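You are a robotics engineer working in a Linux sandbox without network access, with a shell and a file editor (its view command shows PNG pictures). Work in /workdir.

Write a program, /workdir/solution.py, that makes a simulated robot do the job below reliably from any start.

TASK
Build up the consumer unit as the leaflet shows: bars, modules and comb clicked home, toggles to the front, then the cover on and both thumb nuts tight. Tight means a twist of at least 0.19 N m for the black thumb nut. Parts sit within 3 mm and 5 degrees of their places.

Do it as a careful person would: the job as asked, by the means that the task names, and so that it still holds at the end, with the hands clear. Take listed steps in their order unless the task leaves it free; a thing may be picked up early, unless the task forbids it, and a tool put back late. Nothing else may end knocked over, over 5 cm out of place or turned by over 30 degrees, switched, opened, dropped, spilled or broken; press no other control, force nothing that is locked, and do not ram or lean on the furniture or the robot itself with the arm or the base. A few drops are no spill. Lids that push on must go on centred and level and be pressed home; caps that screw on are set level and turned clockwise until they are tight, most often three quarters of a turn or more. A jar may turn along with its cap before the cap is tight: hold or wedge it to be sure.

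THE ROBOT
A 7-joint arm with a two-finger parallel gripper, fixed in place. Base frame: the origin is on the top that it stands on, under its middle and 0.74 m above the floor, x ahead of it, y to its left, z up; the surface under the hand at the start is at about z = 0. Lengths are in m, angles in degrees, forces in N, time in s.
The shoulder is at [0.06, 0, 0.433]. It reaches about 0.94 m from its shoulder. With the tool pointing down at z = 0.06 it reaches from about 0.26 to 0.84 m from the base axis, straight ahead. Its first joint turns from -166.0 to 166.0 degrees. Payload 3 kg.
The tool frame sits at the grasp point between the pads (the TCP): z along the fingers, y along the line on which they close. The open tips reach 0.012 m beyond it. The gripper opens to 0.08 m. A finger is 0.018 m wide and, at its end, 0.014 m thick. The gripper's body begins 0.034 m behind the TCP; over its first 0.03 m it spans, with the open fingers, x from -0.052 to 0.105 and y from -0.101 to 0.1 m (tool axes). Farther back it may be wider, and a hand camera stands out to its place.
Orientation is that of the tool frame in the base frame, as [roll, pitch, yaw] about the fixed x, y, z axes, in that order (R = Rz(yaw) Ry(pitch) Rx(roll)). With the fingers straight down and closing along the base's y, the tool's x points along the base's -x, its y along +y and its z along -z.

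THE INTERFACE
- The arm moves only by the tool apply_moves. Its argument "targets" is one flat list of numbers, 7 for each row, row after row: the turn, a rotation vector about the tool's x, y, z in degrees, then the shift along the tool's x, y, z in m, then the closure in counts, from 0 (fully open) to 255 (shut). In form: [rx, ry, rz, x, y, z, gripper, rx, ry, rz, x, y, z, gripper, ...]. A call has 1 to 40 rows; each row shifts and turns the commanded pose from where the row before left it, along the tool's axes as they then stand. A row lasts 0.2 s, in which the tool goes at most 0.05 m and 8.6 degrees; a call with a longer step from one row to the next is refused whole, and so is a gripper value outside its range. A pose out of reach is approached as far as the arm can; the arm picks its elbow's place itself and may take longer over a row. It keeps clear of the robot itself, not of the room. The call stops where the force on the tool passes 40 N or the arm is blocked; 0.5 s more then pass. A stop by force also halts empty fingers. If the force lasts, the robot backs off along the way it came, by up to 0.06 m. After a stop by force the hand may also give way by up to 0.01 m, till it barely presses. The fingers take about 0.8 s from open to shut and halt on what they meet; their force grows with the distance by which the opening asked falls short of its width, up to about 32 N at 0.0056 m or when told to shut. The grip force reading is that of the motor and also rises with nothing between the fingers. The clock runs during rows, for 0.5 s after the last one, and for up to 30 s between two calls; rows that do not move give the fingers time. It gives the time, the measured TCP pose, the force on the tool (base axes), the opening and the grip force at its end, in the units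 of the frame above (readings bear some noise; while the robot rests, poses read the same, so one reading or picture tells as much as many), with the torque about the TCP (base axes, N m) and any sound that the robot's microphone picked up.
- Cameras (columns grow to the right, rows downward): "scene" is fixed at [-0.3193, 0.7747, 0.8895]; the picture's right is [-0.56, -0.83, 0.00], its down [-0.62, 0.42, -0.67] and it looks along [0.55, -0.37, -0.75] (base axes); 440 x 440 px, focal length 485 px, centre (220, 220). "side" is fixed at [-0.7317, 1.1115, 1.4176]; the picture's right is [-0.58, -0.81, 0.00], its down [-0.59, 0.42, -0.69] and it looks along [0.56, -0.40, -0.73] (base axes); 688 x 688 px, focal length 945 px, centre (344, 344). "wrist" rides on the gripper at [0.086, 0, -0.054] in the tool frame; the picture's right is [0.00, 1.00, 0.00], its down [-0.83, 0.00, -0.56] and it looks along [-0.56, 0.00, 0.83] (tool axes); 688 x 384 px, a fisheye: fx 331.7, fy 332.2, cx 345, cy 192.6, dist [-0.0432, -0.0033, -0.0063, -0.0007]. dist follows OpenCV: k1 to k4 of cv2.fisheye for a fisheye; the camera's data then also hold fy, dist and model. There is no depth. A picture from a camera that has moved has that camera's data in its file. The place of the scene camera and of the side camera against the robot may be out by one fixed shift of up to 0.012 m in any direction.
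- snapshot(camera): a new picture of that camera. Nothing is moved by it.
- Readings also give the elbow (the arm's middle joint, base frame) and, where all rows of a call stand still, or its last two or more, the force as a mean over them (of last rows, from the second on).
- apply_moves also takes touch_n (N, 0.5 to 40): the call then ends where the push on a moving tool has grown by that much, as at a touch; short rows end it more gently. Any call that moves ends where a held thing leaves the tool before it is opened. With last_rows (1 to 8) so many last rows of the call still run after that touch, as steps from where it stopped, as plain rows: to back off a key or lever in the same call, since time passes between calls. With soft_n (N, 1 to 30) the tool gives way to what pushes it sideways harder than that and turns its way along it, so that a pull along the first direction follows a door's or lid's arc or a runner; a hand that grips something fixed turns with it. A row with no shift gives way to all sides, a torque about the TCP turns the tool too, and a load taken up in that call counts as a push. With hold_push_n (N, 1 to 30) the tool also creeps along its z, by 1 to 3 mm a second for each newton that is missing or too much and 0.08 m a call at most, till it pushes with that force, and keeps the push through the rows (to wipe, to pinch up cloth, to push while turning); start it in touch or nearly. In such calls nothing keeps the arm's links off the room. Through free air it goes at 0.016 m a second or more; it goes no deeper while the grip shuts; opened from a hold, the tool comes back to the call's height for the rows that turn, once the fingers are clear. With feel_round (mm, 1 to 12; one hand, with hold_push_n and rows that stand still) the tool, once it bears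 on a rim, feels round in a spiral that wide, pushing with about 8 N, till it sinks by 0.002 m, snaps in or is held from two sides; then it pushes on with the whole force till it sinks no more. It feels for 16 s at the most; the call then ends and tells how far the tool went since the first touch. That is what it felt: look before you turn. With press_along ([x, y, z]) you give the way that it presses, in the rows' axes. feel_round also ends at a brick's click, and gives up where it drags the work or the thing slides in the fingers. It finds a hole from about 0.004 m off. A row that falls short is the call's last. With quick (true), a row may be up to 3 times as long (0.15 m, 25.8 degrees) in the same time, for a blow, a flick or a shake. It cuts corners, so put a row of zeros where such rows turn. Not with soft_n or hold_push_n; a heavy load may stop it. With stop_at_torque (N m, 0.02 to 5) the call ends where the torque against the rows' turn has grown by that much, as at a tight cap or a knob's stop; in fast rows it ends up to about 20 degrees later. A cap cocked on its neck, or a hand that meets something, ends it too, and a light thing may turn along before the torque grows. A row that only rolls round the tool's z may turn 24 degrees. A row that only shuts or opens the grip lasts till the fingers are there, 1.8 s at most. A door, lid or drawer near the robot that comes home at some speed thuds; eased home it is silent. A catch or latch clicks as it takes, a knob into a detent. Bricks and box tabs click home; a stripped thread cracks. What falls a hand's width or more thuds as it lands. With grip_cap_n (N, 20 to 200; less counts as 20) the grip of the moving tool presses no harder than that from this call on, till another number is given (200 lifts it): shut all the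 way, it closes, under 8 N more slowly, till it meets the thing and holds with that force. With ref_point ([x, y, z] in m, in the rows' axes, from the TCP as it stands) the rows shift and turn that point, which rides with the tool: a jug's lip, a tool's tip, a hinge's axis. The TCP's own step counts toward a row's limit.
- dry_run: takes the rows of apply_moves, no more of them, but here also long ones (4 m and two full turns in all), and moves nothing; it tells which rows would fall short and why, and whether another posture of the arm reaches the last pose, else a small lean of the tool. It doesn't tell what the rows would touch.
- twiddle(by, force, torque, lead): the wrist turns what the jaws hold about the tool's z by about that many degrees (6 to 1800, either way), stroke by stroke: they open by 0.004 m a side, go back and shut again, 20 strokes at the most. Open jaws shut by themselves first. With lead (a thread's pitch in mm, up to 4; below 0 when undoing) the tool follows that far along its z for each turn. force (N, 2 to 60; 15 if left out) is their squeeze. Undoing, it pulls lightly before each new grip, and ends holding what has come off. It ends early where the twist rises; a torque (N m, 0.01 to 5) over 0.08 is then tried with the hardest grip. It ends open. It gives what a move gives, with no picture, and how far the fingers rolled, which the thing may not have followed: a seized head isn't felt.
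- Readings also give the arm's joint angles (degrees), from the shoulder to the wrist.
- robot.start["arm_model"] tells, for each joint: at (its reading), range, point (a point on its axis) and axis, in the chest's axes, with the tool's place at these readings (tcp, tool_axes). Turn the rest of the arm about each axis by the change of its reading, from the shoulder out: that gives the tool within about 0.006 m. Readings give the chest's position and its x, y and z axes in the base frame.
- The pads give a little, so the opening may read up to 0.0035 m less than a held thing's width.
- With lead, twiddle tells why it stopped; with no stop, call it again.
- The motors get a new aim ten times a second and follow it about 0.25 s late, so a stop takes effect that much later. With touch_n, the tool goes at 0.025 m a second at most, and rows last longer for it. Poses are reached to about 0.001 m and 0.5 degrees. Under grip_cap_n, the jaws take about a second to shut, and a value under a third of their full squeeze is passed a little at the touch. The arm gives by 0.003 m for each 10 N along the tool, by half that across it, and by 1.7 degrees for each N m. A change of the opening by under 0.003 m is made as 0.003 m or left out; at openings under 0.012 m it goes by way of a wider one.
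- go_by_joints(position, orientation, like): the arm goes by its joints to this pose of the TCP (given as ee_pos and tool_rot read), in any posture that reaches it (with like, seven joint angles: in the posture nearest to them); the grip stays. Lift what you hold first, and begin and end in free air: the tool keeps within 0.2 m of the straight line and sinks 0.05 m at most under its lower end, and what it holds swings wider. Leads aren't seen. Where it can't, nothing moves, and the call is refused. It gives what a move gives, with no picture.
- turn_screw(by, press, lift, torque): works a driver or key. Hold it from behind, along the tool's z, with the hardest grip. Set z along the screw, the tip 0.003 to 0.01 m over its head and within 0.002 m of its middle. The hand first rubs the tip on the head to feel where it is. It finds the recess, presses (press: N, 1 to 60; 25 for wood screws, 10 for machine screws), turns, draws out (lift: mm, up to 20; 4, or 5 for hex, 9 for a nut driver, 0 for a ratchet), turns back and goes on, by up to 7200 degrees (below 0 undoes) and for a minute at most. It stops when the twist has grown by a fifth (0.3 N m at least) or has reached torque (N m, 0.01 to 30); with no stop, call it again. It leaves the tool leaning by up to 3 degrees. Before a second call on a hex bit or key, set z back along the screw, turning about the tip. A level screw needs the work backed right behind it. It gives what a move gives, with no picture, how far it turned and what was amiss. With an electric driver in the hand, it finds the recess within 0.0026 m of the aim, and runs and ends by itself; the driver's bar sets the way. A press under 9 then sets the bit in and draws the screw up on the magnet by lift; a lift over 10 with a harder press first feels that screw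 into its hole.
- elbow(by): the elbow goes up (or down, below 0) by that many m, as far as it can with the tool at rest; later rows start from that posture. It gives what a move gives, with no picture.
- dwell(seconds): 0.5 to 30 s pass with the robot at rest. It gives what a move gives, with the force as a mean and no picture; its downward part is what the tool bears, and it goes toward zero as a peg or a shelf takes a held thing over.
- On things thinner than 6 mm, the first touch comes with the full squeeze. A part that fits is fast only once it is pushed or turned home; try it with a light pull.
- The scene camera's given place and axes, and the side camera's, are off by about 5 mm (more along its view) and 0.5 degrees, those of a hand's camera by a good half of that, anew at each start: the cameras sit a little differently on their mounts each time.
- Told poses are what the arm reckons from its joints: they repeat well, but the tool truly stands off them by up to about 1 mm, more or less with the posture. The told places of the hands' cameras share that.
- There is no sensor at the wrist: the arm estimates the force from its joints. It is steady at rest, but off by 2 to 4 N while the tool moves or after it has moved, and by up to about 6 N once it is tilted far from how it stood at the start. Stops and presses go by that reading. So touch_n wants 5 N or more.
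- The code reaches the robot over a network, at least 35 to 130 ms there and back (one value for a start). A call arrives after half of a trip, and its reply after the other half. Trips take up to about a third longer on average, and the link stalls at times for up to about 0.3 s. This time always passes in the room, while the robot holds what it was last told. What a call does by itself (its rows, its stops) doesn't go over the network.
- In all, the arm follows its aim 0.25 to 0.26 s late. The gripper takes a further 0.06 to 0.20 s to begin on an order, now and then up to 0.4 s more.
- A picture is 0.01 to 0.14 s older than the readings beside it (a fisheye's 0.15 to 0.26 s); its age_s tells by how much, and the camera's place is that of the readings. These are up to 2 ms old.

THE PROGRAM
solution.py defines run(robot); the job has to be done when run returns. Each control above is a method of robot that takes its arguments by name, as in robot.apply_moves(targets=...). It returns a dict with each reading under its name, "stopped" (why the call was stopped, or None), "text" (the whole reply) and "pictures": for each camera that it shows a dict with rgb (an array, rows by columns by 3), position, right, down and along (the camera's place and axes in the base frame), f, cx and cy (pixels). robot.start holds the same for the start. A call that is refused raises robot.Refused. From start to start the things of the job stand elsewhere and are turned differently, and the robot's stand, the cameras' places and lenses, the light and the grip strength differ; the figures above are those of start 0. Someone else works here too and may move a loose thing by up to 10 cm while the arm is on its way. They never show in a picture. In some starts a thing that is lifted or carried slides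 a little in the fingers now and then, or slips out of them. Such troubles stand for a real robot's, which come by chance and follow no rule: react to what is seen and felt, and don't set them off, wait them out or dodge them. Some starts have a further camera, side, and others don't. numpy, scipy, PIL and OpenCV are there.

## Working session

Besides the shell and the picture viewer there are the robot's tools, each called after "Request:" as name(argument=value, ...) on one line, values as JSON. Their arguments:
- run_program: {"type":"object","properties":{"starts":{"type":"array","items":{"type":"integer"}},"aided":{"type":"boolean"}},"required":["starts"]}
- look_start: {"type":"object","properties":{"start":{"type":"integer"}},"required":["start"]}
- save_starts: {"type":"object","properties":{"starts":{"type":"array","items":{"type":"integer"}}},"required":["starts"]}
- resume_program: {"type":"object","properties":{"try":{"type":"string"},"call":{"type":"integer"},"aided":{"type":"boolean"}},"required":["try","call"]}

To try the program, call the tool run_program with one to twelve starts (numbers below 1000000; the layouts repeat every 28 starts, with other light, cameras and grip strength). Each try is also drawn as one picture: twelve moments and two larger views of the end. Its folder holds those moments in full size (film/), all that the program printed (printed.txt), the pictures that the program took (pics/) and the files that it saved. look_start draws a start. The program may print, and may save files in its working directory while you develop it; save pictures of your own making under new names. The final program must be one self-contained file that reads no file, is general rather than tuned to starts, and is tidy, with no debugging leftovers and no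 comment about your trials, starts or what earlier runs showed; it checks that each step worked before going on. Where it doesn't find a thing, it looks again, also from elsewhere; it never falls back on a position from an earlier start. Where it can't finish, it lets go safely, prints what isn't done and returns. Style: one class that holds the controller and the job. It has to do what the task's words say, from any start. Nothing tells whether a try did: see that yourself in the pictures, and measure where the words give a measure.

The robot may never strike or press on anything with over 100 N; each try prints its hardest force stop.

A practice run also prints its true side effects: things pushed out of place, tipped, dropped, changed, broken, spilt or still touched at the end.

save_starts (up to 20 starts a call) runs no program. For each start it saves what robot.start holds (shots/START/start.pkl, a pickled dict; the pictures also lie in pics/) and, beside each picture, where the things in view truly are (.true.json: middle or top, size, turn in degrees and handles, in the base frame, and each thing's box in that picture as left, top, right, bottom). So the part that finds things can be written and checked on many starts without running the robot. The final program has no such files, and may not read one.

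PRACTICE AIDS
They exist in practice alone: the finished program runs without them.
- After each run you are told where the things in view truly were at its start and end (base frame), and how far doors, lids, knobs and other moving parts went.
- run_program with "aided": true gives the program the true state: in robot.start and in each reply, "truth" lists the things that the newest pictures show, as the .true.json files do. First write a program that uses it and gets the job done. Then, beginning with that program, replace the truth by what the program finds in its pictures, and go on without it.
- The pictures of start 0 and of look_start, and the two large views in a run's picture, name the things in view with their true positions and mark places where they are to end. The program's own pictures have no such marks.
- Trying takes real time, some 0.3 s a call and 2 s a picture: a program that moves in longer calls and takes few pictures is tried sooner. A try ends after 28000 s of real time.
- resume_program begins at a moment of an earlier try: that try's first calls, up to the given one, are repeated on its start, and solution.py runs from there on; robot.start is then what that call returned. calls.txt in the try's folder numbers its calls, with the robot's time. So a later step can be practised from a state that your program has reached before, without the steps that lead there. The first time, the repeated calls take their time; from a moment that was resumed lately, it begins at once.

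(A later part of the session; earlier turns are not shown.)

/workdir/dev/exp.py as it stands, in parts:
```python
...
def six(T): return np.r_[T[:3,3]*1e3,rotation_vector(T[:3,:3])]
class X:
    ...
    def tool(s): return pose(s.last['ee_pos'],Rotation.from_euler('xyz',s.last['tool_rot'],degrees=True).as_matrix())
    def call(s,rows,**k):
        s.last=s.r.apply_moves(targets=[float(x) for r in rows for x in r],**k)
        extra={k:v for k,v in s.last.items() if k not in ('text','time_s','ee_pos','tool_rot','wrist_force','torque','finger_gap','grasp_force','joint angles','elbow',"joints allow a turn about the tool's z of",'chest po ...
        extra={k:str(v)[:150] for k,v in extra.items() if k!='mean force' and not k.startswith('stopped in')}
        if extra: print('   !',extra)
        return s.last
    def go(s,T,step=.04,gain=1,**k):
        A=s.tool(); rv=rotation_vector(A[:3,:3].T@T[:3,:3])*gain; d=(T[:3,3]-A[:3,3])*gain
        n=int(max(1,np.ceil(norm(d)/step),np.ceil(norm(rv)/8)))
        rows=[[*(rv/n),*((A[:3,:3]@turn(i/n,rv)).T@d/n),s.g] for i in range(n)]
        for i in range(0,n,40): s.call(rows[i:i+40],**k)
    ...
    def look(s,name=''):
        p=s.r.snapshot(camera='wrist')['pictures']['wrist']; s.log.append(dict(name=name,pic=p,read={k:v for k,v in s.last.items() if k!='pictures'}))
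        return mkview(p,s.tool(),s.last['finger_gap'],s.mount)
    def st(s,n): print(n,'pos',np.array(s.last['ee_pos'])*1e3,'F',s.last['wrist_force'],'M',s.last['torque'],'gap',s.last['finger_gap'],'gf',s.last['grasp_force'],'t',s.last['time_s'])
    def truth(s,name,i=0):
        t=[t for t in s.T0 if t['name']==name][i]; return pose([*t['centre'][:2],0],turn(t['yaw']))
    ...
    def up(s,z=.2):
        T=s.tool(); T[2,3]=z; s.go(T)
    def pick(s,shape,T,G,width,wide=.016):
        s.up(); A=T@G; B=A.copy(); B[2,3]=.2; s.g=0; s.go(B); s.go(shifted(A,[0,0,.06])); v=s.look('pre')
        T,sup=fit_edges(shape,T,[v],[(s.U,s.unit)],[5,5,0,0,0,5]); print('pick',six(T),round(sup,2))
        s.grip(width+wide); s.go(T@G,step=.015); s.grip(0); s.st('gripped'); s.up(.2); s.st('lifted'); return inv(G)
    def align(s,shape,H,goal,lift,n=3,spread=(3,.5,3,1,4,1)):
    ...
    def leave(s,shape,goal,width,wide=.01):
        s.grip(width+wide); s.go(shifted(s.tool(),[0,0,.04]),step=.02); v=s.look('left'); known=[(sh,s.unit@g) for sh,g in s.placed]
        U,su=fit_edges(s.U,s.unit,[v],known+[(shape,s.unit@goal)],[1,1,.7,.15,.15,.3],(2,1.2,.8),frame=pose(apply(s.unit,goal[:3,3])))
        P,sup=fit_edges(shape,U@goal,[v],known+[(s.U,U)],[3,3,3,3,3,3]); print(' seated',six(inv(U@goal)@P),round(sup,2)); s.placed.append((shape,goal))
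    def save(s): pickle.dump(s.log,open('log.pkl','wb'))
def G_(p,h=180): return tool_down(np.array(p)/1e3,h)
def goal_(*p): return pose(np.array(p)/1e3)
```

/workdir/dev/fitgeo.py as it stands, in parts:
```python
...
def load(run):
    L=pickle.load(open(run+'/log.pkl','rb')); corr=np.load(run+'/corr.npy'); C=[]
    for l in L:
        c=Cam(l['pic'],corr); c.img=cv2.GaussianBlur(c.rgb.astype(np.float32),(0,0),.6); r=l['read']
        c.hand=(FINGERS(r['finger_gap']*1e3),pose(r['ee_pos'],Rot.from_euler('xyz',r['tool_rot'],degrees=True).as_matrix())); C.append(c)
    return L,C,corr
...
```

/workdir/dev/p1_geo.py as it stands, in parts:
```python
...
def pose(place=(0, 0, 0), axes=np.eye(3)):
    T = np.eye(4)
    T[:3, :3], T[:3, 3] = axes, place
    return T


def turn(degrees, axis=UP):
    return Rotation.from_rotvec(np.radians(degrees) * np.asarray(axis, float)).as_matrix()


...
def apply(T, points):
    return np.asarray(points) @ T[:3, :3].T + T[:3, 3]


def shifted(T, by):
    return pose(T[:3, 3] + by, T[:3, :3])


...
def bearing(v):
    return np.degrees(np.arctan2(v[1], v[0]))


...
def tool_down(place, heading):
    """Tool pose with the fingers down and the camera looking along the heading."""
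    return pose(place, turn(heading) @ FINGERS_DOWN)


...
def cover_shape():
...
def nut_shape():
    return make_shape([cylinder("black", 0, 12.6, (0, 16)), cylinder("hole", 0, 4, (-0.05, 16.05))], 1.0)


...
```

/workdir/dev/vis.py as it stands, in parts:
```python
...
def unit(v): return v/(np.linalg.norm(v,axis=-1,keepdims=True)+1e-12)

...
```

```bash
cd /workdir; cat runs/008_start12/printed.txt | head -150; cat dev/kin.py; cat dev/vw.py; cat dev/cam.py dev/base.py
```

```text
unit [ 466.45  -59.13    0.     -0.     -0.   -134.3 ] 0.5365834618072366 mount [ 0.18  0.7  -1.39  0.21  0.24  0.05]
== blue neutral bar
pick [ 348.72  189.17    0.     -0.     -0.   -111.82] 0.56
gripped pos [349.4 188.8  16.1] F [2.1, 0.1, -0.6] M [-0.12, 0.35, 0.09] gap 0.0134 gf 35.3 t 24.6
lifted pos [349.2 188.1 199.9] F [0.9, -2.2, -1.2] M [0.1, -0.08, -0.08] gap 0.0134 gf 35.7 t 26.4
 inhand [  -0.85    0.18  -14.51    0.62    0.22 -179.95] 0.53 unit [-0.03  0.06  0.53 -0.03  0.05  0.06] 0.51 err [ 1.08  0.75  0.83 -0.01  0.54  0.09]
 inhand [  -0.86    0.36  -14.52    0.84    0.16 -179.98] 0.55 unit [ 0.13 -0.15  0.05 -0.04  0.05  0.03] 0.53 err [ 0.89  0.65  1.13  0.24  0.19 -0.41]
   ! {'stopped': "stopped in row 7: the force on the tool changed by as much as was asked; the commanded pose now lies on the row's line, as far along as the tool got"}
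touch pos [551.9 -58.1  47.4] F [1.1, -0.4, 1.2] M [-0.12, 0.43, 0.04] gap 0.0134 gf 35.9 t 35.3
  rel [ 0.37  0.31  2.83  0.24  0.29 -0.41]
   ! {'heard': 'snap'}
press pos [551.8 -58.2  46.1] F [-9.5, 0.5, 25.9] M [-0.18, 0.48, 0.0] gap 0.0134 gf 36.3 t 37.5
  rel [ 0.51  0.29  1.53  0.14  0.29 -0.31]
 seated [-0.57  0.02  0.86  0.36  0.57 -0.07] 0.63
== green earth bar
pick [ 396.56   70.06    0.     -0.      0.   -146.79] 0.57
gripped pos [396.3  70.6  16.7] F [0.3, -1.9, 3.0] M [0.12, 0.13, 0.23] gap 0.0134 gf 36.1 t 48.7
lifted pos [395.7  71.1 199.6] F [2.4, -1.3, -0.2] M [0.03, 0.41, -0.14] gap 0.0134 gf 35.9 t 50.3
 inhand [  -0.91    0.25  -15.69   -0.47   -0.57 -179.88] 0.42 unit [ 0.29 -0.45  0.1  -0.04  0.02 -0.  ] 0.56 err [ 1.48  0.9   1.18  0.7  -0.62 -0.08]
 inhand [  -1.46    0.24  -15.84   -1.2    -0.17 -179.78] 0.44 unit [ 0.09 -0.86 -0.14 -0.14  0.08 -0.23] 0.54 err [ 0.52 -0.11 -0.48 -0.25 -0.15  0.45]
   ! {'stopped': "stopped in row 7: the force on the tool changed by as much as was asked; the commanded pose now lies on the row's line, as far along as the tool got"}
touch pos [ 467.9 -143.2   48.1] F [1.6, -1.9, 0.9] M [0.02, 0.12, -0.03] gap 0.0134 gf 36.1 t 59.0
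  rel [ 0.07  0.41  2.62 -0.25 -0.25  0.55]
   ! {'heard': 'snap'}
press pos [ 467.3 -143.5   46.8] F [-5.7, 2.7, 23.7] M [-0.13, 0.17, -0.03] gap 0.0134 gf 36.5 t 61.2
  rel [ 0.7   0.25  1.32 -0.05 -0.25  0.55]
 seated [ 0.42 -0.24  0.91 -0.28 -0.44  0.34] 0.5
== main isolator
pick [ 693.14   62.21   -0.     -0.      0.   -153.03] 0.6
gripped pos [692.5  62.2  60. ] F [1.4, -1.4, 1.0] M [0.03, 0.31, 0.09] gap 0.0448 gf 36.1 t 74.7
lifted pos [692.2  61.9 200.1] F [1.7, -1.2, -1.4] M [-0.02, 0.14, 0.02] gap 0.0448 gf 36.2 t 76.0
 inhand [  0.54   0.31 -60.58   0.44   0.06 179.93] 0.52 unit [-0.4   0.1   0.95 -0.    0.01 -0.06] 0.59 err [-0.67  0.56 -1.34  0.15 -0.19  0.09]
 inhand [  0.63  -0.07 -60.62   0.35   0.18 179.89] 0.54 unit [ 0.27 -0.11 -0.08 -0.02 -0.03 -0.12] 0.59 err [-0.84  0.77  0.61  0.24 -0.09  0.11]
   ! {'stopped': "stopped in row 9: the force on the tool changed by as much as was asked; the commanded pose now lies on the row's line, as far along as the tool got"}
touch pos [529.5   5.2  90.9] F [1.2, 0.3, 0.3] M [0.01, 0.09, 0.03] gap 0.0448 gf 35.9 t 82.5
  rel [-1.17  0.28  5.41  0.24  0.01  0.11]
   ! {'heard': 'snap'}
press pos [529.5   4.9  84.9] F [-6.4, 0.3, 23.5] M [0.42, 0.36, 0.37] gap 0.0448 gf 35.8 t 84.7
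  rel [-0.96  0.39 -0.59  0.14  0.01  0.01]
 seated [-0.68  0.19 -0.5   0.29 -0.05  0.26] 0.62
== trip module
pick [ 749.82  133.67    0.      0.     -0.   -128.76] 0.67
gripped pos [749.  133.2  59.6] F [1.6, -0.8, 1.2] M [-0.17, 0.0, -0.04] gap 0.0448 gf 36.0 t 96.5
lifted pos [749.6 132.5 199.6] F [0.4, -2.1, -0.8] M [-0.03, 0.14, -0.11] gap 0.0448 gf 35.7 t 98.0
 inhand [ -2.12   0.4  -60.38   0.57  -0.27 179.65] 0.66 unit [ 0.04  0.16 -0.67 -0.01 -0.01 -0.08] 0.58 err [ 1.76 -0.03 -0.7  -0.27 -0.36 -0.08]
 inhand [ -1.96   0.36 -60.34   0.44  -0.26 179.59] 0.66 unit [-0.07 -0.08  0.03 -0.04 -0.05 -0.08] 0.59 err [ 0.75  0.01 -0.43  0.17 -0.03 -0.63]
   ! {'stopped': "stopped in row 8: the force on the tool changed by as much as was asked; the commanded pose now lies on the row's line, as far along as the tool got"}
touch pos [502.7 -22.3  90.2] F [0.3, 0.0, 1.4] M [-0.14, 0.15, 0.14] gap 0.0448 gf 36.0 t 105.2
  rel [ 0.07  0.16  4.86  0.17  0.07 -0.63]
   ! {'heard': 'snap'}
press pos [503.3 -21.7  84.2] F [-4.9, 4.0, 20.7] M [-0.66, 0.19, 0.02] gap 0.0448 gf 36.1 t 107.4
  rel [-0.89 -0.03 -1.14 -0.03  0.17 -0.63]
 seated [-0.53  0.21 -0.39  0.18  0.41 -0.34] 0.66
== blue breaker
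pick [ 597.14  146.37   -0.      0.      0.   -151.68] 0.58
gripped pos [596.6 146.2  60.4] F [0.5, -0.5, 1.0] M [-0.11, -0.05, 0.12] gap 0.0446 gf 36.4 t 118.0
lifted pos [596.8 145.  199.3] F [1.4, 0.1, -2.5] M [-0.17, 0.28, 0.04] gap 0.0446 gf 35.6 t 119.3
 inhand [  0.75   0.52 -60.58  -1.04  -0.41 179.88] 0.51 unit [-0.46 -0.05  0.52 -0.01 -0.   -0.01] 0.59 err [-0.63 -0.78 -1.6  -0.45  0.66 -0.  ]
 inhand [   0.77    0.41  -60.9     1.37    0.33 -179.71] 0.54 unit [ 0.46 -0.3  -0.22 -0.04 -0.08 -0.13] 0.59 err [-0.36 -0.6   0.84 -0.07  0.25  0.42]
   ! {'stopped': "stopped in row 9: the force on the tool changed by as much as was asked; the commanded pose now lies on the row's line, as far along as the tool got"}
touch pos [480.7 -44.9  90.4] F [1.5, -2.5, 1.6] M [0.11, 0.39, 0.02] gap 0.0446 gf 36.1 t 127.0
  rel [-0.59  0.29  4.74  0.03  0.25  0.22]
   ! {'heard': 'snap'}
press pos [481.  -45.2  84.9] F [-3.7, -1.7, 23.4] M [0.09, 0.66, -0.02] gap 0.0448 gf 36.0 t 129.2
  rel [-0.8   0.83 -0.76  0.13  0.45  0.22]
 seated [-0.28  0.72 -0.64  0.01 -0.79  0.05] 0.63
== blue breaker
pick [ 487.25  289.33    0.      0.      0.   -159.21] 0.61
gripped pos [487.9 289.4  59.9] F [2.0, -0.1, 1.9] M [-0.29, 0.27, 0.11] gap 0.0446 gf 36.0 t 141.2
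lifted pos [487.6 289.7 200.5] F [1.4, -0.4, -1.3] M [-0.08, 0.24, 0.07] gap 0.0446 gf 35.8 t 142.7
 inhand [  -0.95    0.26  -60.12   -0.17   -0.04 -179.73] 0.54 unit [ 0.08 -0.45 -0.12 -0.04 -0.03 -0.08] 0.6 err [ 1.52  0.72  0.3   0.17 -0.18  0.75]
 inhand [  -0.72    0.29  -60.14    0.17    0.   -179.57] 0.55 unit [-0.06 -0.13 -0.01 -0.05 -0.02 -0.03] 0.6 err [ 0.63 -0.01 -0.13  0.14  0.02  0.36]
   ! {'stopped': "stopped in row 8: the force on the tool changed by as much as was asked; the commanded pose now lies on the row's line, as far along as the tool got"}
touch pos [466.4 -59.5  88.7] F [0.3, -0.7, -0.8] M [0.02, 0.05, -0.08] gap 0.0446 gf 35.8 t 151.8
  rel [1.19 0.14 3.57 0.14 0.02 0.16]
   ! {'heard': 'snap'}
press pos [467.3 -59.1  84.6] F [-3.8, -1.2, 21.5] M [-0.41, 0.01, -0.01] gap 0.0446 gf 36.0 t 153.9
  rel [ 0.48  0.5  -0.52  0.14 -0.18  0.26]
 seated [-0.07  0.56 -0.35 -0.   -0.42 -0.06] 0.61
== yellow breaker
pick [ 577.33  230.23    0.     -0.      0.   -134.95] 0.5
gripped pos [577.6 230.1  59.8] F [1.2, -0.2, -0.2] M [-0.04, 0.28, 0.15] gap 0.0446 gf 35.8 t 165.4
lifted pos [576.7 230.4 200. ] F [1.0, -0.9, -2.3] M [-0.12, 0.22, -0.01] gap 0.0446 gf 36.5 t 166.8
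 inhand [  -0.65    0.1   -59.68    0.46   -0.14 -179.81] 0.54 unit [-0.31 -0.2   0.37 -0.05 -0.01 -0.07] 0.6 err [ 0.    0.47 -0.55  0.24  0.5   0.25]
 inhand [  -0.75    0.17  -60.03    0.24   -0.17 -179.76] 0.59 unit [ 0.18 -0.25 -0.08 -0.05 -0.01 -0.11] 0.6 err [ 0.5   0.11  0.26  0.06 -0.34  0.35]
   ! {'stopped': "stopped in row 9: the force on the tool changed by as much as was asked; the commanded pose now lies on the row's line, as far along as the tool got"}
touch pos [453.6 -72.6  88.7] F [2.2, -1.7, 0.8] M [0.02, 0.31, 0.25] gap 0.0446 gf 35.8 t 174.5
  rel [-0.28  0.2   3.76  0.06 -0.34  0.15]
   ! {'heard': 'snap'}
press pos [453.6 -73.1  84.7] F [-1.8, 0.9, 24.3] M [0.15, 0.46, -0.22] gap 0.0446 gf 36.4 t 176.7
  rel [-0.24  0.66 -0.25  0.16 -0.04  0.25]
 seated [-0.26  0.48 -0.41 -0.05 -0.15 -0.21] 0.62
== green breaker
pick [ 607.09  291.26    0.      0.      0.   -166.14] 0.55
gripped pos [606.9 290.8  60.2] F [-0.1, -1.1, 1.1] M [-0.08, 0.08, 0.08] gap 0.0446 gf 35.2 t 188.2
lifted pos [606.3 290.3 199.7] F [1.5, -1.2, -0.7] M [-0.11, 0.07, -0.01] gap 0.0446 gf 35.4 t 189.7
 inhand [  -0.29    0.6   -60.3     1.11    0.55 -179.79] 0.56 unit [ 0.31 -0.54  0.35 -0.03  0.   -0.06] 0.6 err [ 0.05  0.97 -0.85  0.08  0.4   0.17]
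 inhand [  -0.38    0.28  -60.49    0.95    0.45 -179.74] 0.55 unit [ 0.25 -0.41  0.03 -0.06 -0.01 -0.07] 0.59 err [ 0.44  0.9   0.48 -0.33  0.12  0.12]
   ! {'stopped': "stopped in row 9: the force on the tool changed by as much as was asked; the commanded pose now lies on the row's line, as far along as the tool got"}
touch pos [439.1 -88.   89.7] F [1.8, -0.6, 0.9] M [-0.17, 0.26, 0.21] gap 0.0446 gf 35.7 t 197.6
  rel [ 0.54  0.74  4.18 -0.23  0.02  0.22]
   ! {'heard': 'snap'}
press pos [439.7 -87.9  85. ] F [-5.4, 2.1, 23.6] M [-0.23, 0.28, 0.14] gap 0.0446 gf 35.7 t 199.7
  rel [ 0.15  1.   -0.52 -0.33 -0.08  0.22]
 seated [-0.12  0.57 -0.56 -0.29 -0.6   0.3 ] 0.63
== yellow breaker
pick [ 517.36  349.51   -0.      0.      0.   -133.28] 0.43
gripped pos [517.2 349.6  60. ] F [1.6, 0.1, -0.3] M [-0.38, 0.34, -0.06] gap 0.0446 gf 35.6 t 212.0
lifted pos [516.5 349.5 199.6] F [-1.0, 0.1, -0.4] M [-0.09, 0.02, -0.06] gap 0.0446 gf 35.6 t 213.3
 inhand [  0.68   0.4  -59.85   0.41  -0.16 179.81] 0.55 unit [ 0.03 -0.45  0.26 -0.04 -0.01 -0.06] 0.59 err [-1.61  0.23 -1.22 -0.06 -0.15 -0.13]
 inhand [   0.69    0.43  -60.1    -0.18   -0.01 -179.96] 0.57 unit [ 0.24 -0.41 -0.04 -0.04  0.   -0.06] 0.58 err [ 0.22 -0.08  0.35  0.04 -0.02 -0.  ]
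   ! {'stopped': "stopped in row 9: the force on the tool changed by as much as was asked; the commanded pose now lies on the row's line, as far along as the tool got"}
touch pos [ 424.1 -103.1   89.2] F [1.0, 0.8, 0.6] M [-0.32, 0.06, 0.12] gap 0.0446 gf 35.8 t 221.7
  rel [-0.09  0.42  4.15  0.04  0.08 -0.1 ]
   ! {'heard': 'snap'}
press pos [ 424.  -102.9   84.7] F [-2.1, 0.8, 23.9] M [-0.34, 0.01, 0.06] gap 0.0446 gf 36.1 t 223.9
  rel [-0.06  0.42 -0.35  0.24 -0.02 -0.1 ]
 seated [-0.24  0.57 -0.23 -0.12 -0.09 -0.22] 0.62
== green breaker
pick [ 676.01  214.09   -0.      0.      0.   -115.77] 0.52
gripped pos [675.6 213.8  59.8] F [2.4, -0.5, 1.0] M [-0.25, 0.41, 0.2] gap 0.0446 gf 36.1 t 237.9
lifted pos [675.9 213.8 200. ] F [1.0, -1.7, -0.9] M [-0.03, 0.37, -0.01] gap 0.0446 gf 36.1 t 239.4
 inhand [  0.85   0.38 -60.02   0.49  -0.5  179.88] 0.58 unit [-0.11 -0.3   0.39 -0.02  0.   -0.07] 0.6 err [-0.57 -0.61 -1.71 -0.1  -0.22  0.05]
 inhand [  0.39   0.37 -60.06   0.68  -0.42 179.98] 0.59 unit [ 0.41 -0.44  0.12 -0.05 -0.   -0.06] 0.6 err [ 0.08 -0.08  0.41 -0.01 -0.33  0.14]
   ! {'stopped': "stopped in row 9: the force on the tool changed by as much as was asked; the commanded pose now lies on the row's line, as far along as the tool got"}
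touch pos [ 410.1 -117.1   89.2] F [1.1, -0.7, 0.7] M [-0.08, 0.18, 0.06] gap 0.0446 gf 36.0 t 249.1
  rel [-0.16  0.6   4.01  0.09 -0.23 -0.06]
   ! {'heard': 'snap'}
press pos [ 410.3 -116.8   84.5] F [-4.1, 1.7, 23.6] M [-0.3, 0.36, 0.29] gap 0.0446 gf 36.1 t 251.2
  rel [-0.62  0.54 -0.69  0.09 -0.13 -0.06]
 seated [-0.23  0.7  -0.38 -0.03  0.05  0.16] 0.66
== blank module
pick [ 678.16  342.27    0.      0.     -0.   -149.71] 0.51
gripped pos [678.3 341.4  59.9] F [1.5, 0.8, 1.7] M [-0.19, 0.15, 0.13] gap 0.0443 gf 35.6 t 264.1
lifted pos [678.2 341.8 200.1] F [1.1, -0.4, -1.3] M [-0.03, 0.15, -0.01] gap 0.0443 gf 36.3 t 265.5
 inhand [  -0.71    0.27  -59.82    0.56    0.1  -179.8 ] 0.66 unit [-0.03 -0.44  0.13 -0.01  0.   -0.05] 0.68 err [ 1.2   0.41 -0.05  0.05  0.25  0.05]
 inhand [  -0.77    0.37  -59.88    0.5     0.02 -179.75] 0.67 unit [ 0.21 -0.43 -0.05 -0.06  0.01 -0.08] 0.62 err [ 0.3  -0.2   0.    0.04  0.21  0.13]
   ! {'stopped': "stopped in row 9: the force on the tool changed by as much as was asked; the commanded pose now lies on the row's line, as far along as the tool got"}
touch pos [ 397.3 -129.2   88.2] F [1.4, -1.4, 1.2] M [-0.27, 0.36, 0.16] gap 0.0443 gf 35.9 t 275.0
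  rel [-0.9  -0.28  3.4   0.14  0.21  0.13]
   ! {'heard': 'snap'}
press pos [ 397.5 -130.    84.4] F [-2.6, 0.7, 27.1] M [0.03, 0.15, 0.06] gap 0.0443 gf 36.4 t 277.1
  rel [-0.78  0.63 -0.4   0.35  0.5   0.13]
 seated [-0.48  0.67 -0.33  0.2   0.47 -0.2 ] 0.7
== comb
   ! {'out of reach, approached as far as the arm can': 'row 4 (row 4: joint 4 at its end (1 is at the shoulder); short by 0.017 m and 0.0 degrees)'}
   ! {'out of reach, approached as far as the arm can': 'row 1 (row 1: joint 4 at its end (1 is at the shoulder); short by 0.03 m and 0.0 degrees)'}
pick [ 235.1    81.22   -0.     -0.      0.   -133.83] 0.55
   ! {'out of reach, approached as far as the arm can': 'row 1 (row 1: joint 4 at its end (1 is at the shoulder); short by 0.006 m and 0.0 degrees)'}
gripped pos [312.2 -16.  188.9] F [1.8, -1.2, 0.6] M [-0.09, 0.15, 0.31] gap 0.0 gf 27.6 t 287.1
import numpy as np,pickle
from scipy.spatial.transform import Rotation as Rot
class Arm:
    def __init__(s,start):
        m=start['arm_model']; s.at=np.array(m['at']); s.rng=np.array(m['range']); c=np.array(start['chest position'])
        s.pt=np.array(m['point'])+c; s.ax=np.array(m['axis']); s.ax/=np.linalg.norm(s.ax,axis=1)[:,None]
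        s.tcp=np.array(m['tcp'])+c; s.T=np.array(m['tool_axes']).T
    def fk(s,q):
        R=np.eye(3); t=np.zeros(3); P=[];A=[]
        Qs=Rot.from_rotvec(s.ax*np.radians(q-s.at)[:,None]).as_matrix()
        for i in range(7):
            P.append(R@s.pt[i]+t); A.append(R@s.ax[i]); Q=Qs[i]
            t=t+R@(s.pt[i]-Q@s.pt[i]); R=R@Q
        return R@s.tcp+t,R@s.T,np.array(P),np.array(A)
    def ik(s,p,R,q0,it=100):
        q=np.array(q0,float)
        for _ in range(it):
            x,Q,P,A=s.fk(q); e=np.r_[p-x,0.3*Rot.from_matrix(R@Q.T).as_rotvec()]
            if np.linalg.norm(e)<1e-4: break
            J=np.vstack([np.cross(A,x-P).T,0.3*A.T]); w=np.ones(7)
            for k in range(3):
                Jw=J*w; dq=w*(Jw.T@np.linalg.solve(Jw@Jw.T+1e-4*np.eye(6),e))
                hit=((q<=s.rng[:,0])&(dq<0))|((q>=s.rng[:,1])&(dq>0))
                if not hit.any(): break
                w[hit]=0
            dq=np.degrees(dq); dq*=min(1,10/np.abs(dq).max()); q=np.clip(q+dq,s.rng[:,0],s.rng[:,1])
        return q,np.linalg.norm(e)
import pickle,numpy as np,cv2,sys
def mont(ims,nc):
    ims=list(ims)
    h=max(i.shape[0] for i in ims); w=max(i.shape[1] for i in ims)
    ims=[cv2.copyMakeBorder(i,0,h-i.shape[0],0,w-i.shape[1],0) for i in ims]
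    while len(ims)%nc: ims.append(np.zeros_like(ims[0]))
    return np.vstack([np.hstack(ims[i:i+nc]) for i in range(0,len(ims),nc)])
def up(rgb,k=2,flip=True):
    im=rgb[::-1,::-1,::-1] if flip else rgb[:,:,::-1]
    return cv2.resize(np.ascontiguousarray(im),None,fx=k,fy=k,interpolation=cv2.INTER_CUBIC)
import numpy as np, cv2, pickle
from scipy.spatial.transform import Rotation as Rot
class Cam:
    def __init__(s,pic,corr=None):
        s.rgb=pic['rgb']; R=np.array([pic['right'],pic['down'],pic['along']],float).T
        u,_,vt=np.linalg.svd(R); s.R0=u@vt; s.p0=np.array(pic['position'],float)
        s.f=np.array([pic['f'],pic.get('fy',pic['f'])]); s.c=np.array([pic['cx'],pic['cy']]); s.k=pic.get('dist')
        s.set(np.zeros(6) if corr is None else corr)
    def set(s,corr):
        s.p=s.p0+s.R0@corr[:3]; s.R=s.R0@Rot.from_rotvec(corr[3:6]).as_matrix(); return s
    def proj(s,X):
        q=(np.asarray(X,float)-s.p)@s.R
        if s.k is None: return q[...,:2]/q[...,2:]*s.f+s.c
        r=np.hypot(q[...,0],q[...,1])+1e-12; t=np.arctan2(r,q[...,2]); t2=t*t; k=s.k
        td=t*(1+t2*(k[0]+t2*(k[1]+t2*(k[2]+t2*k[3]))))
        return q[...,:2]*(td/r)[...,None]*s.f+s.c
    def ray(s,uv):
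        m=(np.asarray(uv,float)-s.c)/s.f
        if s.k is None:
            d=np.concatenate([m,np.ones_like(m[...,:1])],-1); d/=np.linalg.norm(d,axis=-1,keepdims=True)
        else:
            td=np.linalg.norm(m,axis=-1)+1e-12; t=td.copy(); k=s.k
            for _ in range(8):
                t2=t*t; t=td/(1+t2*(k[0]+t2*(k[1]+t2*(k[2]+t2*k[3]))))
            d=np.concatenate([m*(np.sin(t)/td)[...,None],np.cos(t)[...,None]],-1)
        return d@s.R.T
    def onz(s,uv,z):
        d=s.ray(uv); return s.p+d*((z-s.p[2])/d[...,2])[...,None]
    def plane(s,o,ex,ey,xr,yr,res):
        xs=np.arange(xr[0],xr[1],res); ys=np.arange(yr[1],yr[0],-res)
        X=np.asarray(o)+xs[None,:,None]*np.asarray(ex)+ys[:,None,None]*np.asarray(ey)
        uv=s.proj(X).astype(np.float32)
        return cv2.remap(s.rgb,uv[...,0],uv[...,1],cv2.INTER_CUBIC)[:,:,::-1].copy()
def tri(cams,uvs):
    A=np.zeros((3,3)); b=np.zeros(3)
    for c,uv in zip(cams,uvs):
        d=c.ray(np.array(uv,float)); M=np.eye(3)-np.outer(d,d); A+=M; b+=M@c.p
    return np.linalg.solve(A,b)
import numpy as np, pickle, cv2
from scipy.spatial.transform import Rotation as Rot
def Rz(a):
    return Rot.from_euler('z',a,degrees=True).as_matrix()
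def down(yaw):
    """fingers down; the camera looks toward yaw"""
    return Rz(yaw)@np.diag([-1.,1,-1])
CAM_P=np.array([0.086,0,-0.054]); a=np.radians(34.27)
CAM_R=np.array([[0,1,0],[-np.cos(a),0,-np.sin(a)],[-np.sin(a),0,np.cos(a)]]).T
class Base:
    def __init__(s,robot):
        s.r=robot; s.last=robot.start; s.g=0; s.log=[]
    def pose(s):
        return np.array(s.last['ee_pos']),Rot.from_euler('xyz',s.last['tool_rot'],degrees=True).as_matrix()
    def rows(s,p0,R0,p,R,g,step=0.04,ang=8):
        rv=Rot.from_matrix(R0.T@R).as_rotvec()
        n=int(max(1,np.ceil(np.linalg.norm(p-p0)/step),np.ceil(np.degrees(np.linalg.norm(rv))/ang)))
        out=[]
        for i in range(n):
            Ri=R0@Rot.from_rotvec(rv*i/n).as_matrix()
            out.append([*np.degrees(rv/n),*(Ri.T@(p-p0)/n),g])
        return out
    def call(s,rows,**k):
        s.last=s.r.apply_moves(targets=[float(x) for r in rows for x in r],**k)
        return s.last
    def go(s,p,R,g=None,step=0.04,ang=8,**k):
        if g is not None: s.g=g
        p0,R0=s.pose(); p=np.array(p,float)
        rows=s.rows(p0,R0,p,R,s.g,step,ang)
        for i in range(0,len(rows),40):
            s.call(rows[i:i+40],**k)
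            if s.last['stopped']: break
        p1,R1=s.pose()
        print('go',np.round(p,4),'err mm',np.round((p1-p)*1e3,1),'deg',np.round(Rot.from_matrix(R1@R.T).as_rotvec(degrees=True),2),'F',s.last['wrist_force'],'gap',s.last['finger_gap'],'q',s.last['joint angles'],s.last['stopped'],'t',s.last['time_s'])
        return s.last
    def shot(s,name,cam='wrist'):
        r=s.r.snapshot(camera=cam)
        s.log.append(dict(name=name,pic=r['pictures'][cam],read={k:v for k,v in s.last.items() if k!='pictures'},truth=r.get('truth')))
        return r
    def save(s,f='log.pkl'):
        pickle.dump(s.log,open(f,'wb'))
```

```bash
cd /workdir; ls runs/008_start12 runs/008_start12/film; tail -40 runs/008_start12/calls.txt; cat shots/12/pics/*scene.true.json | head -c 5000
```

```text
runs/008_start12:
calls.txt
film
film.png
log.pkl
pics
printed.txt
solution.py
state.pkl

runs/008_start12/film:
00_0s.png
01_22s.png
02_48s.png
03_66s.png
04_85s.png
05_102s.png
06_129s.png
07_154s.png
08_183s.png
09_218s.png
10_275s.png
11_317s.png
200 269.6 s apply_moves
201 271.3 s apply_moves
202 271.4 s snapshot
203 272.3 s apply_moves
204 272.4 s snapshot
205 275.0 s apply_moves
206 277.1 s apply_moves
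207 278.5 s apply_moves
208 279.4 s apply_moves
209 279.5 s snapshot
210 280.9 s apply_moves
211 283.2 s apply_moves
212 283.9 s apply_moves
213 284.0 s snapshot
214 285.2 s apply_moves
215 286.0 s apply_moves
216 287.1 s apply_moves
217 287.9 s apply_moves
218 289.8 s apply_moves
219 291.7 s apply_moves
220 291.8 s snapshot
221 292.7 s apply_moves
222 292.7 s snapshot
223 294.9 s apply_moves
224 297.0 s apply_moves
225 298.5 s apply_moves
226 300.2 s apply_moves
227 300.2 s snapshot
228 301.6 s apply_moves
229 304.3 s apply_moves
230 305.5 s apply_moves
231 305.5 s snapshot
232 306.8 s apply_moves
233 308.4 s apply_moves
234 309.3 s apply_moves
235 310.7 s apply_moves
236 310.7 s snapshot
237 310.8 s snapshot
238 316.4 s apply_moves
239 316.5 s snapshot
{"time_s": 0.0, "things": [{"name": "consumer unit", "centre": [0.466, -0.059, 0.045], "size": [0.37, 0.2, 0.089], "yaw": -134.0, "tilt": 0, "foot_top_z": [0.0, 0.089], "box": [113, 146, 281, 272]}, {"name": "white front cover", "centre": [0.232, -0.355, 0.031], "size": [0.34, 0.16, 0.062], "yaw": -35.0, "tilt": 0, "foot_top_z": [0.0, 0.062], "handles": [[0.2, -0.399, 0.054], [0.264, -0.31, 0.054]], "box": [199, 101, 336, 149]}, {"name": "main isolator", "centre": [0.693, 0.062, 0.037], "size": [0.038, 0.082, 0.073], "yaw": -153.0, "tilt": 0, "foot_top_z": [0.0, 0.073], "box": [80, 223, 120, 272]}, {"name": "trip module", "centre": [0.749, 0.131, 0.037], "size": [0.038, 0.082, 0.073], "yaw": -129.0, "tilt": 0, "foot_top_z": [0.0, 0.073], "box": [43, 250, 95, 299]}, {"name": "blue breaker", "centre": [0.597, 0.146, 0.037], "size": [0.018, 0.082, 0.073], "yaw": -152.0, "tilt": 0, "foot_top_z": [0.0, 0.073], "box": [137, 246, 167, 282]}, {"name": "blue breaker", "centre": [0.487, 0.288, 0.037], "size": [0.018, 0.082, 0.073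], "yaw": -160.0, "tilt": 0, "foot_top_z": [0.0, 0.073], "box": [211, 292, 246, 347]}, {"name": "yellow breaker", "centre": [0.576, 0.23, 0.037], "size": [0.018, 0.082, 0.073], "yaw": -135.0, "tilt": 0, "foot_top_z": [0.0, 0.073], "box": [148, 277, 192, 324]}, {"name": "green breaker", "centre": [0.606, 0.29, 0.037], "size": [0.018, 0.082, 0.073], "yaw": -166.0, "tilt": 0, "foot_top_z": [0.0, 0.073], "box": [142, 303, 171, 360]}, {"name": "yellow breaker", "centre": [0.518, 0.35, 0.037], "size": [0.018, 0.082, 0.073], "yaw": -133.0, "tilt": 0, "foot_top_z": [0.0, 0.073], "box": [192, 325, 242, 376]}, {"name": "green breaker", "centre": [0.676, 0.214, 0.037], "size": [0.018, 0.082, 0.073], "yaw": -116.0, "tilt": 0, "foot_top_z": [0.0, 0.073], "box": [86, 281, 137, 320]}, {"name": "blank module", "centre": [0.677, 0.341, 0.033], "size": [0.018, 0.082, 0.065], "yaw": -150.0, "tilt": 0, "foot_top_z": [0.0, 0.065], "box": [93, 335, 135, 393]}, {"name": "blue neutral bar", "centre": [0.349, 0.188, 0.013], "size": [0.09, 0.014, 0.026], "yaw": -112.0, "tilt": 0, "foot_top_z": [0.0, 0.026], "box": [282, 253, 293, 294]}, {"name": "green earth bar", "centre": [0.396, 0.069, 0.013], "size": [0.09, 0.014, 0.026], "yaw": -147.0, "tilt": 0, "foot_top_z": [0.0, 0.026], "box": [230, 222, 265, 252]}, {"name": "orange busbar comb", "centre": [0.241, 0.076, 0.02], "size": [0.14, 0.027, 0.04], "yaw": -134.0, "tilt": 0, "foot_top_z": [0.0, 0.04], "box": [302, 209, 339, 254]}, {"name": "black thumb nut", "centre": [0.216, -0.117, 0.008], "size": [0.026, 0.025, 0.016], "yaw": -125.0, "tilt": 0, "foot_top_z": [0.0, 0.016]}, {"name": "black thumb nut", "centre": [0.351, -0.279, 0.008], "size": [0.026, 0.025, 0.016], "yaw": -132.0, "tilt": 0, "foot_top_z": [0.0, 0.016], "box": [227, 147, 237, 157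]}]}
```

View /workdir/start0/pics/000_side.png

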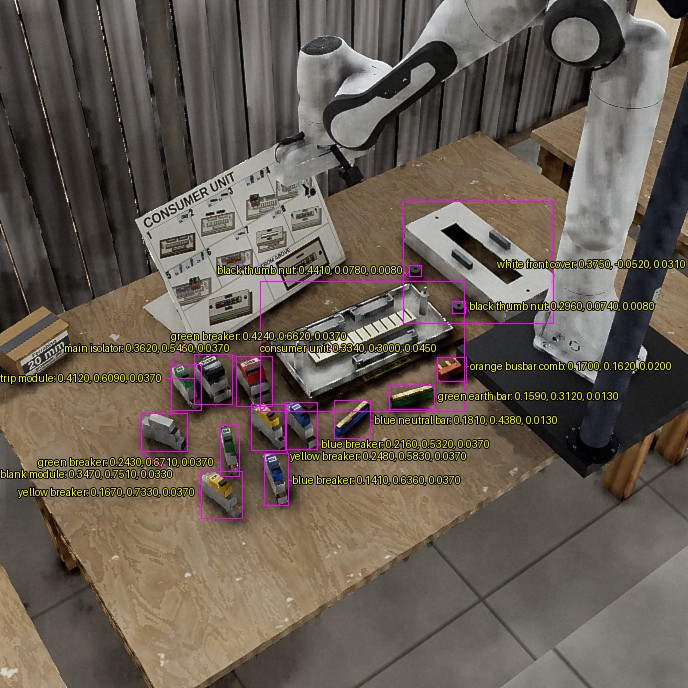

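View /workdir/runs/008_start12/film.png

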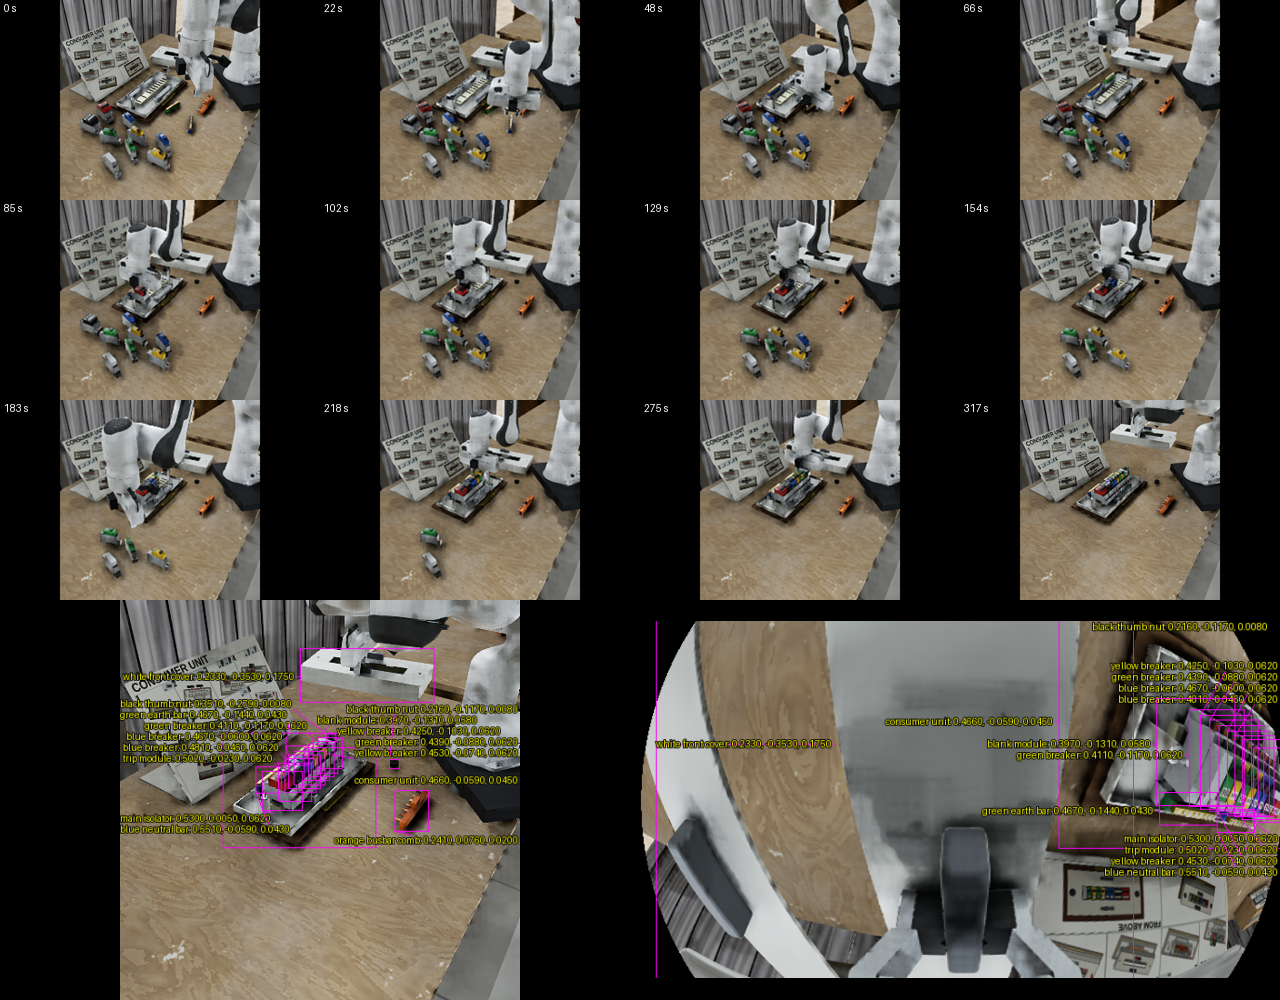

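```bash
cd /workdir; tail -22 runs/008_start12/printed.txt; python3 -c "
import pickle
s=pickle.load(open('shots/12/start.pkl','rb'))
print(s.keys()); print(s['arm_model']); print(s['text'][:3000]); print({k:[kk for kk in v] for k,v in s['pictures'].items()})"
```

```text
== comb
   ! {'out of reach, approached as far as the arm can': 'row 4 (row 4: joint 4 at its end (1 is at the shoulder); short by 0.017 m and 0.0 degrees)'}
   ! {'out of reach, approached as far as the arm can': 'row 1 (row 1: joint 4 at its end (1 is at the shoulder); short by 0.03 m and 0.0 degrees)'}
pick [ 235.1    81.22   -0.     -0.      0.   -133.83] 0.55
   ! {'out of reach, approached as far as the arm can': 'row 1 (row 1: joint 4 at its end (1 is at the shoulder); short by 0.006 m and 0.0 degrees)'}
gripped pos [312.2 -16.  188.9] F [1.8, -1.2, 0.6] M [-0.09, 0.15, 0.31] gap 0.0 gf 27.6 t 287.1
   ! {'out of reach, approached as far as the arm can': 'row 1 (row 1: joint 4 at its end (1 is at the shoulder); short by 0.005 m and 0.0 degrees)'}
lifted pos [314.  -15.8 195.7] F [1.4, -2.5, 0.8] M [-0.03, 0.19, -0.03] gap 0.0 gf 27.2 t 287.9
 inhand [  -0.54   -0.27  -35.53   -0.68   -0.32 -179.76] 0.05 unit [ 0.09 -0.43  0.1   0.01  0.03 -0.11] 0.52 err [ 0.88  0.78  0.3   0.09 -0.56  0.45]
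 inhand [ -0.25   0.28 -36.56  -4.36  -0.36 179.84] 0.06 unit [-0.46 -0.48  0.2   0.    0.01 -0.09] 0.49 err [ 1.27  0.26 -0.95 -0.32  2.67 -0.53]
touch pos [413.7 -35.8  63.9] F [2.4, 0.2, -0.5] M [-0.2, 0.26, 0.15] gap 0.0 gf 27.5 t 294.9
  rel [ 0.99  0.12 -2.85 -0.33  2.67 -0.43]
press pos [414.5 -36.6  62.6] F [2.2, 2.3, 24.9] M [-0.87, -0.42, 0.26] gap 0.0 gf 27.7 t 297.0
  rel [ 0.88  2.59 -4.14  1.78  2.86 -0.48]
 seated [-0.77  2.07 -0.55 -1.79 -0.16 -0.15] 0.11
== cover
pick [ 236.06 -356.99    0.     -0.     -0.    -35.2 ] 0.6
gripped pos [ 267.7 -311.7   56.6] F [1.3, -0.3, 1.3] M [-0.02, 0.3, 0.22] gap 0.012 gf 35.5 t 309.3
lifted pos [ 267.9 -310.4  200.2] F [0.8, -0.4, -2.1] M [0.04, 0.13, 0.1] gap 0.012 gf 35.8 t 310.7
[-3.57 -0.09  1.32 -0.05 -0.03  0.11] 0.372189096482897
[-3.63  0.44  1.33  0.14 -0.11  0.15] 0.39137254187646997
held pos [ 268.5 -310.9  201. ] F [0.4, 1.7, -2.1] M [-0.23, -0.03, -0.02] gap 0.012 gf 35.8 t 316.4
dict_keys(['stopped', 'text', 'time_s', 'ee_pos', 'tool_rot', 'wrist_force', 'torque', 'finger_gap', 'grasp_force', 'joint angles', 'elbow', 'chest position', 'chest axes', 'pictures', 'arm_model'])
{'at': [38.78, -2.62, 1.78, 146.16, 0.15, 36.48, 40.44], 'range': [[-164.0, 164.0], [-99.0, 99.0], [-164.0, 164.0], [6.0, 174.0], [-164.0, 164.0], [-33.0, 179.0], [-209.0, 119.0]], 'point': [[0.06, 0.0, 0.0], [0.06, 0.0, 0.0], [0.0487, -0.009, 0.3157], [0.1114, 0.0446, 0.3195], [0.3354, 0.2358, 0.0597], [0.3354, 0.2358, 0.0597], [0.4023, 0.2929, -0.0474]], 'axis': [[0.0, 0.0, 1.0], [-0.6263, 0.7796, 0.0], [-0.0356, -0.0286, 0.999], [-0.6502, 0.7597, -0.0014], [0.4522, 0.3855, -0.8043], [-0.6486, 0.7611, 0.0002], [-0.0003, -0.0001, -1.0]], 'slides': [False, False, False, False, False, False, False], 'tcp': [0.4023, 0.2929, -0.1474], 'tool_axes':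 [[-1.0, 0.0001, 0.0003], [0.0001, 1.0, -0.0001], [-0.0003, -0.0001, -1.0]]}
time_s: 0.0
ee_pos: [0.4024, 0.293, 0.2855]
tool_rot: [-180.0, 0.0, -180.0]
wrist_force: [0.0, 0.0, 0.0]
torque: [0.0, 0.0, 0.0]
finger_gap: 0.08
grasp_force: 0.0
joint angles: [38.8, -2.6, 1.8, 146.2, 0.2, 36.5, 40.4]
elbow: [0.1111, 0.045, 0.7518]
chest position: [0.0001, 0.0, 0.433]
chest axes: [[1.0, -0.0002, 0.0], [0.0002, 1.0, 0.0], [0.0, 0.0, 1.0]]
{'scene': ['position', 'right', 'down', 'along', 'f', 'cx', 'cy', 'age_s', 'rgb'], 'wrist': ['position', 'right', 'down', 'along', 'f', 'cx', 'cy', 'fy', 'dist', 'model', 'age_s', 'rgb'], 'side': ['position', 'right', 'down', 'along', 'f', 'cx', 'cy', 'age_s', 'rgb']}
```

```bash
cd /workdir; cat > solution.py <<'EOF'
import sys
sys.path.insert(0,'/workdir/dev')
from exp import *
def run(robot):
    x=X(robot); x.mount,x.unit,x.placed,H,x.T0=pickle.load(open('/workdir/runs/008_start12/state.pkl','rb')); x.g=255; x.placed=x.placed[:-1]
    sh=cover_shape(); goal=goal_(0,0,30)@pose(axes=turn(180))
    A=x.unit@shifted(goal,[0,0,.11])@inv(H); x.go(A); x.look('high')
    H,U=x.align(sh,H,goal,.032,3,spread=(2,.5,2,1,1,.5))
    robot.snapshot(camera='scene')
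    z=lambda:six(inv(U@goal)@x.tool()@H)
    x.go(shifted(x.tool(),[0,0,-.036]),step=.002,touch_n=6); x.st('touch'); print('  rel',z()); x.look('down')
    if z()[2]>5:
        x.call([[0]*6+[x.g]]*8,hold_push_n=10,feel_round=4); x.st('feel'); print('  rel',z()); print(x.last['text'])
    x.call([[0]*6+[x.g]]*5,hold_push_n=10); x.st('press'); print('  rel',z())
    x.leave(sh,goal,.012)
    x.up(.2); x.go(tool_down(apply(x.unit,[0,-.03,.2]),bearing(x.unit[:3,1]))); x.look('cover on')
    nut=nut_shape(); G=G_([0,0,14],0)
    t=x.truth('black thumb nut',1); t[:3,:3]=np.eye(3)
    H=x.pick(nut,t,G,.026)
    goal=pose([.15,0,.089],x.unit[:3,:3].T)
    x.go(tool_down(apply(x.unit,[.15,0,.2]),0)); x.go(tool_down(apply(x.unit,[.15,0,.15]),0)); x.look('nut high')
    H,U=x.align(nut,H,goal,.006,2,spread=(2,.5,2,1,1,.01))
    z=lambda:six(inv(U@goal)@x.tool()@H)
    x.go(shifted(x.tool(),[0,0,-.022]),step=.002,touch_n=6); x.st('touch'); print('  rel',z()); x.look('down')
    robot.snapshot(camera='scene')
    for k in range(3):
        x.last=robot.twiddle(by=720,force=15,torque=.25,lead=1.0); print(x.last['text']); print(z()); x.look('tw')
    x.g=128; x.up(.13); x.look('after'); x.up(.2)
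    x.save()
EOF
```

```text
(no output)
```

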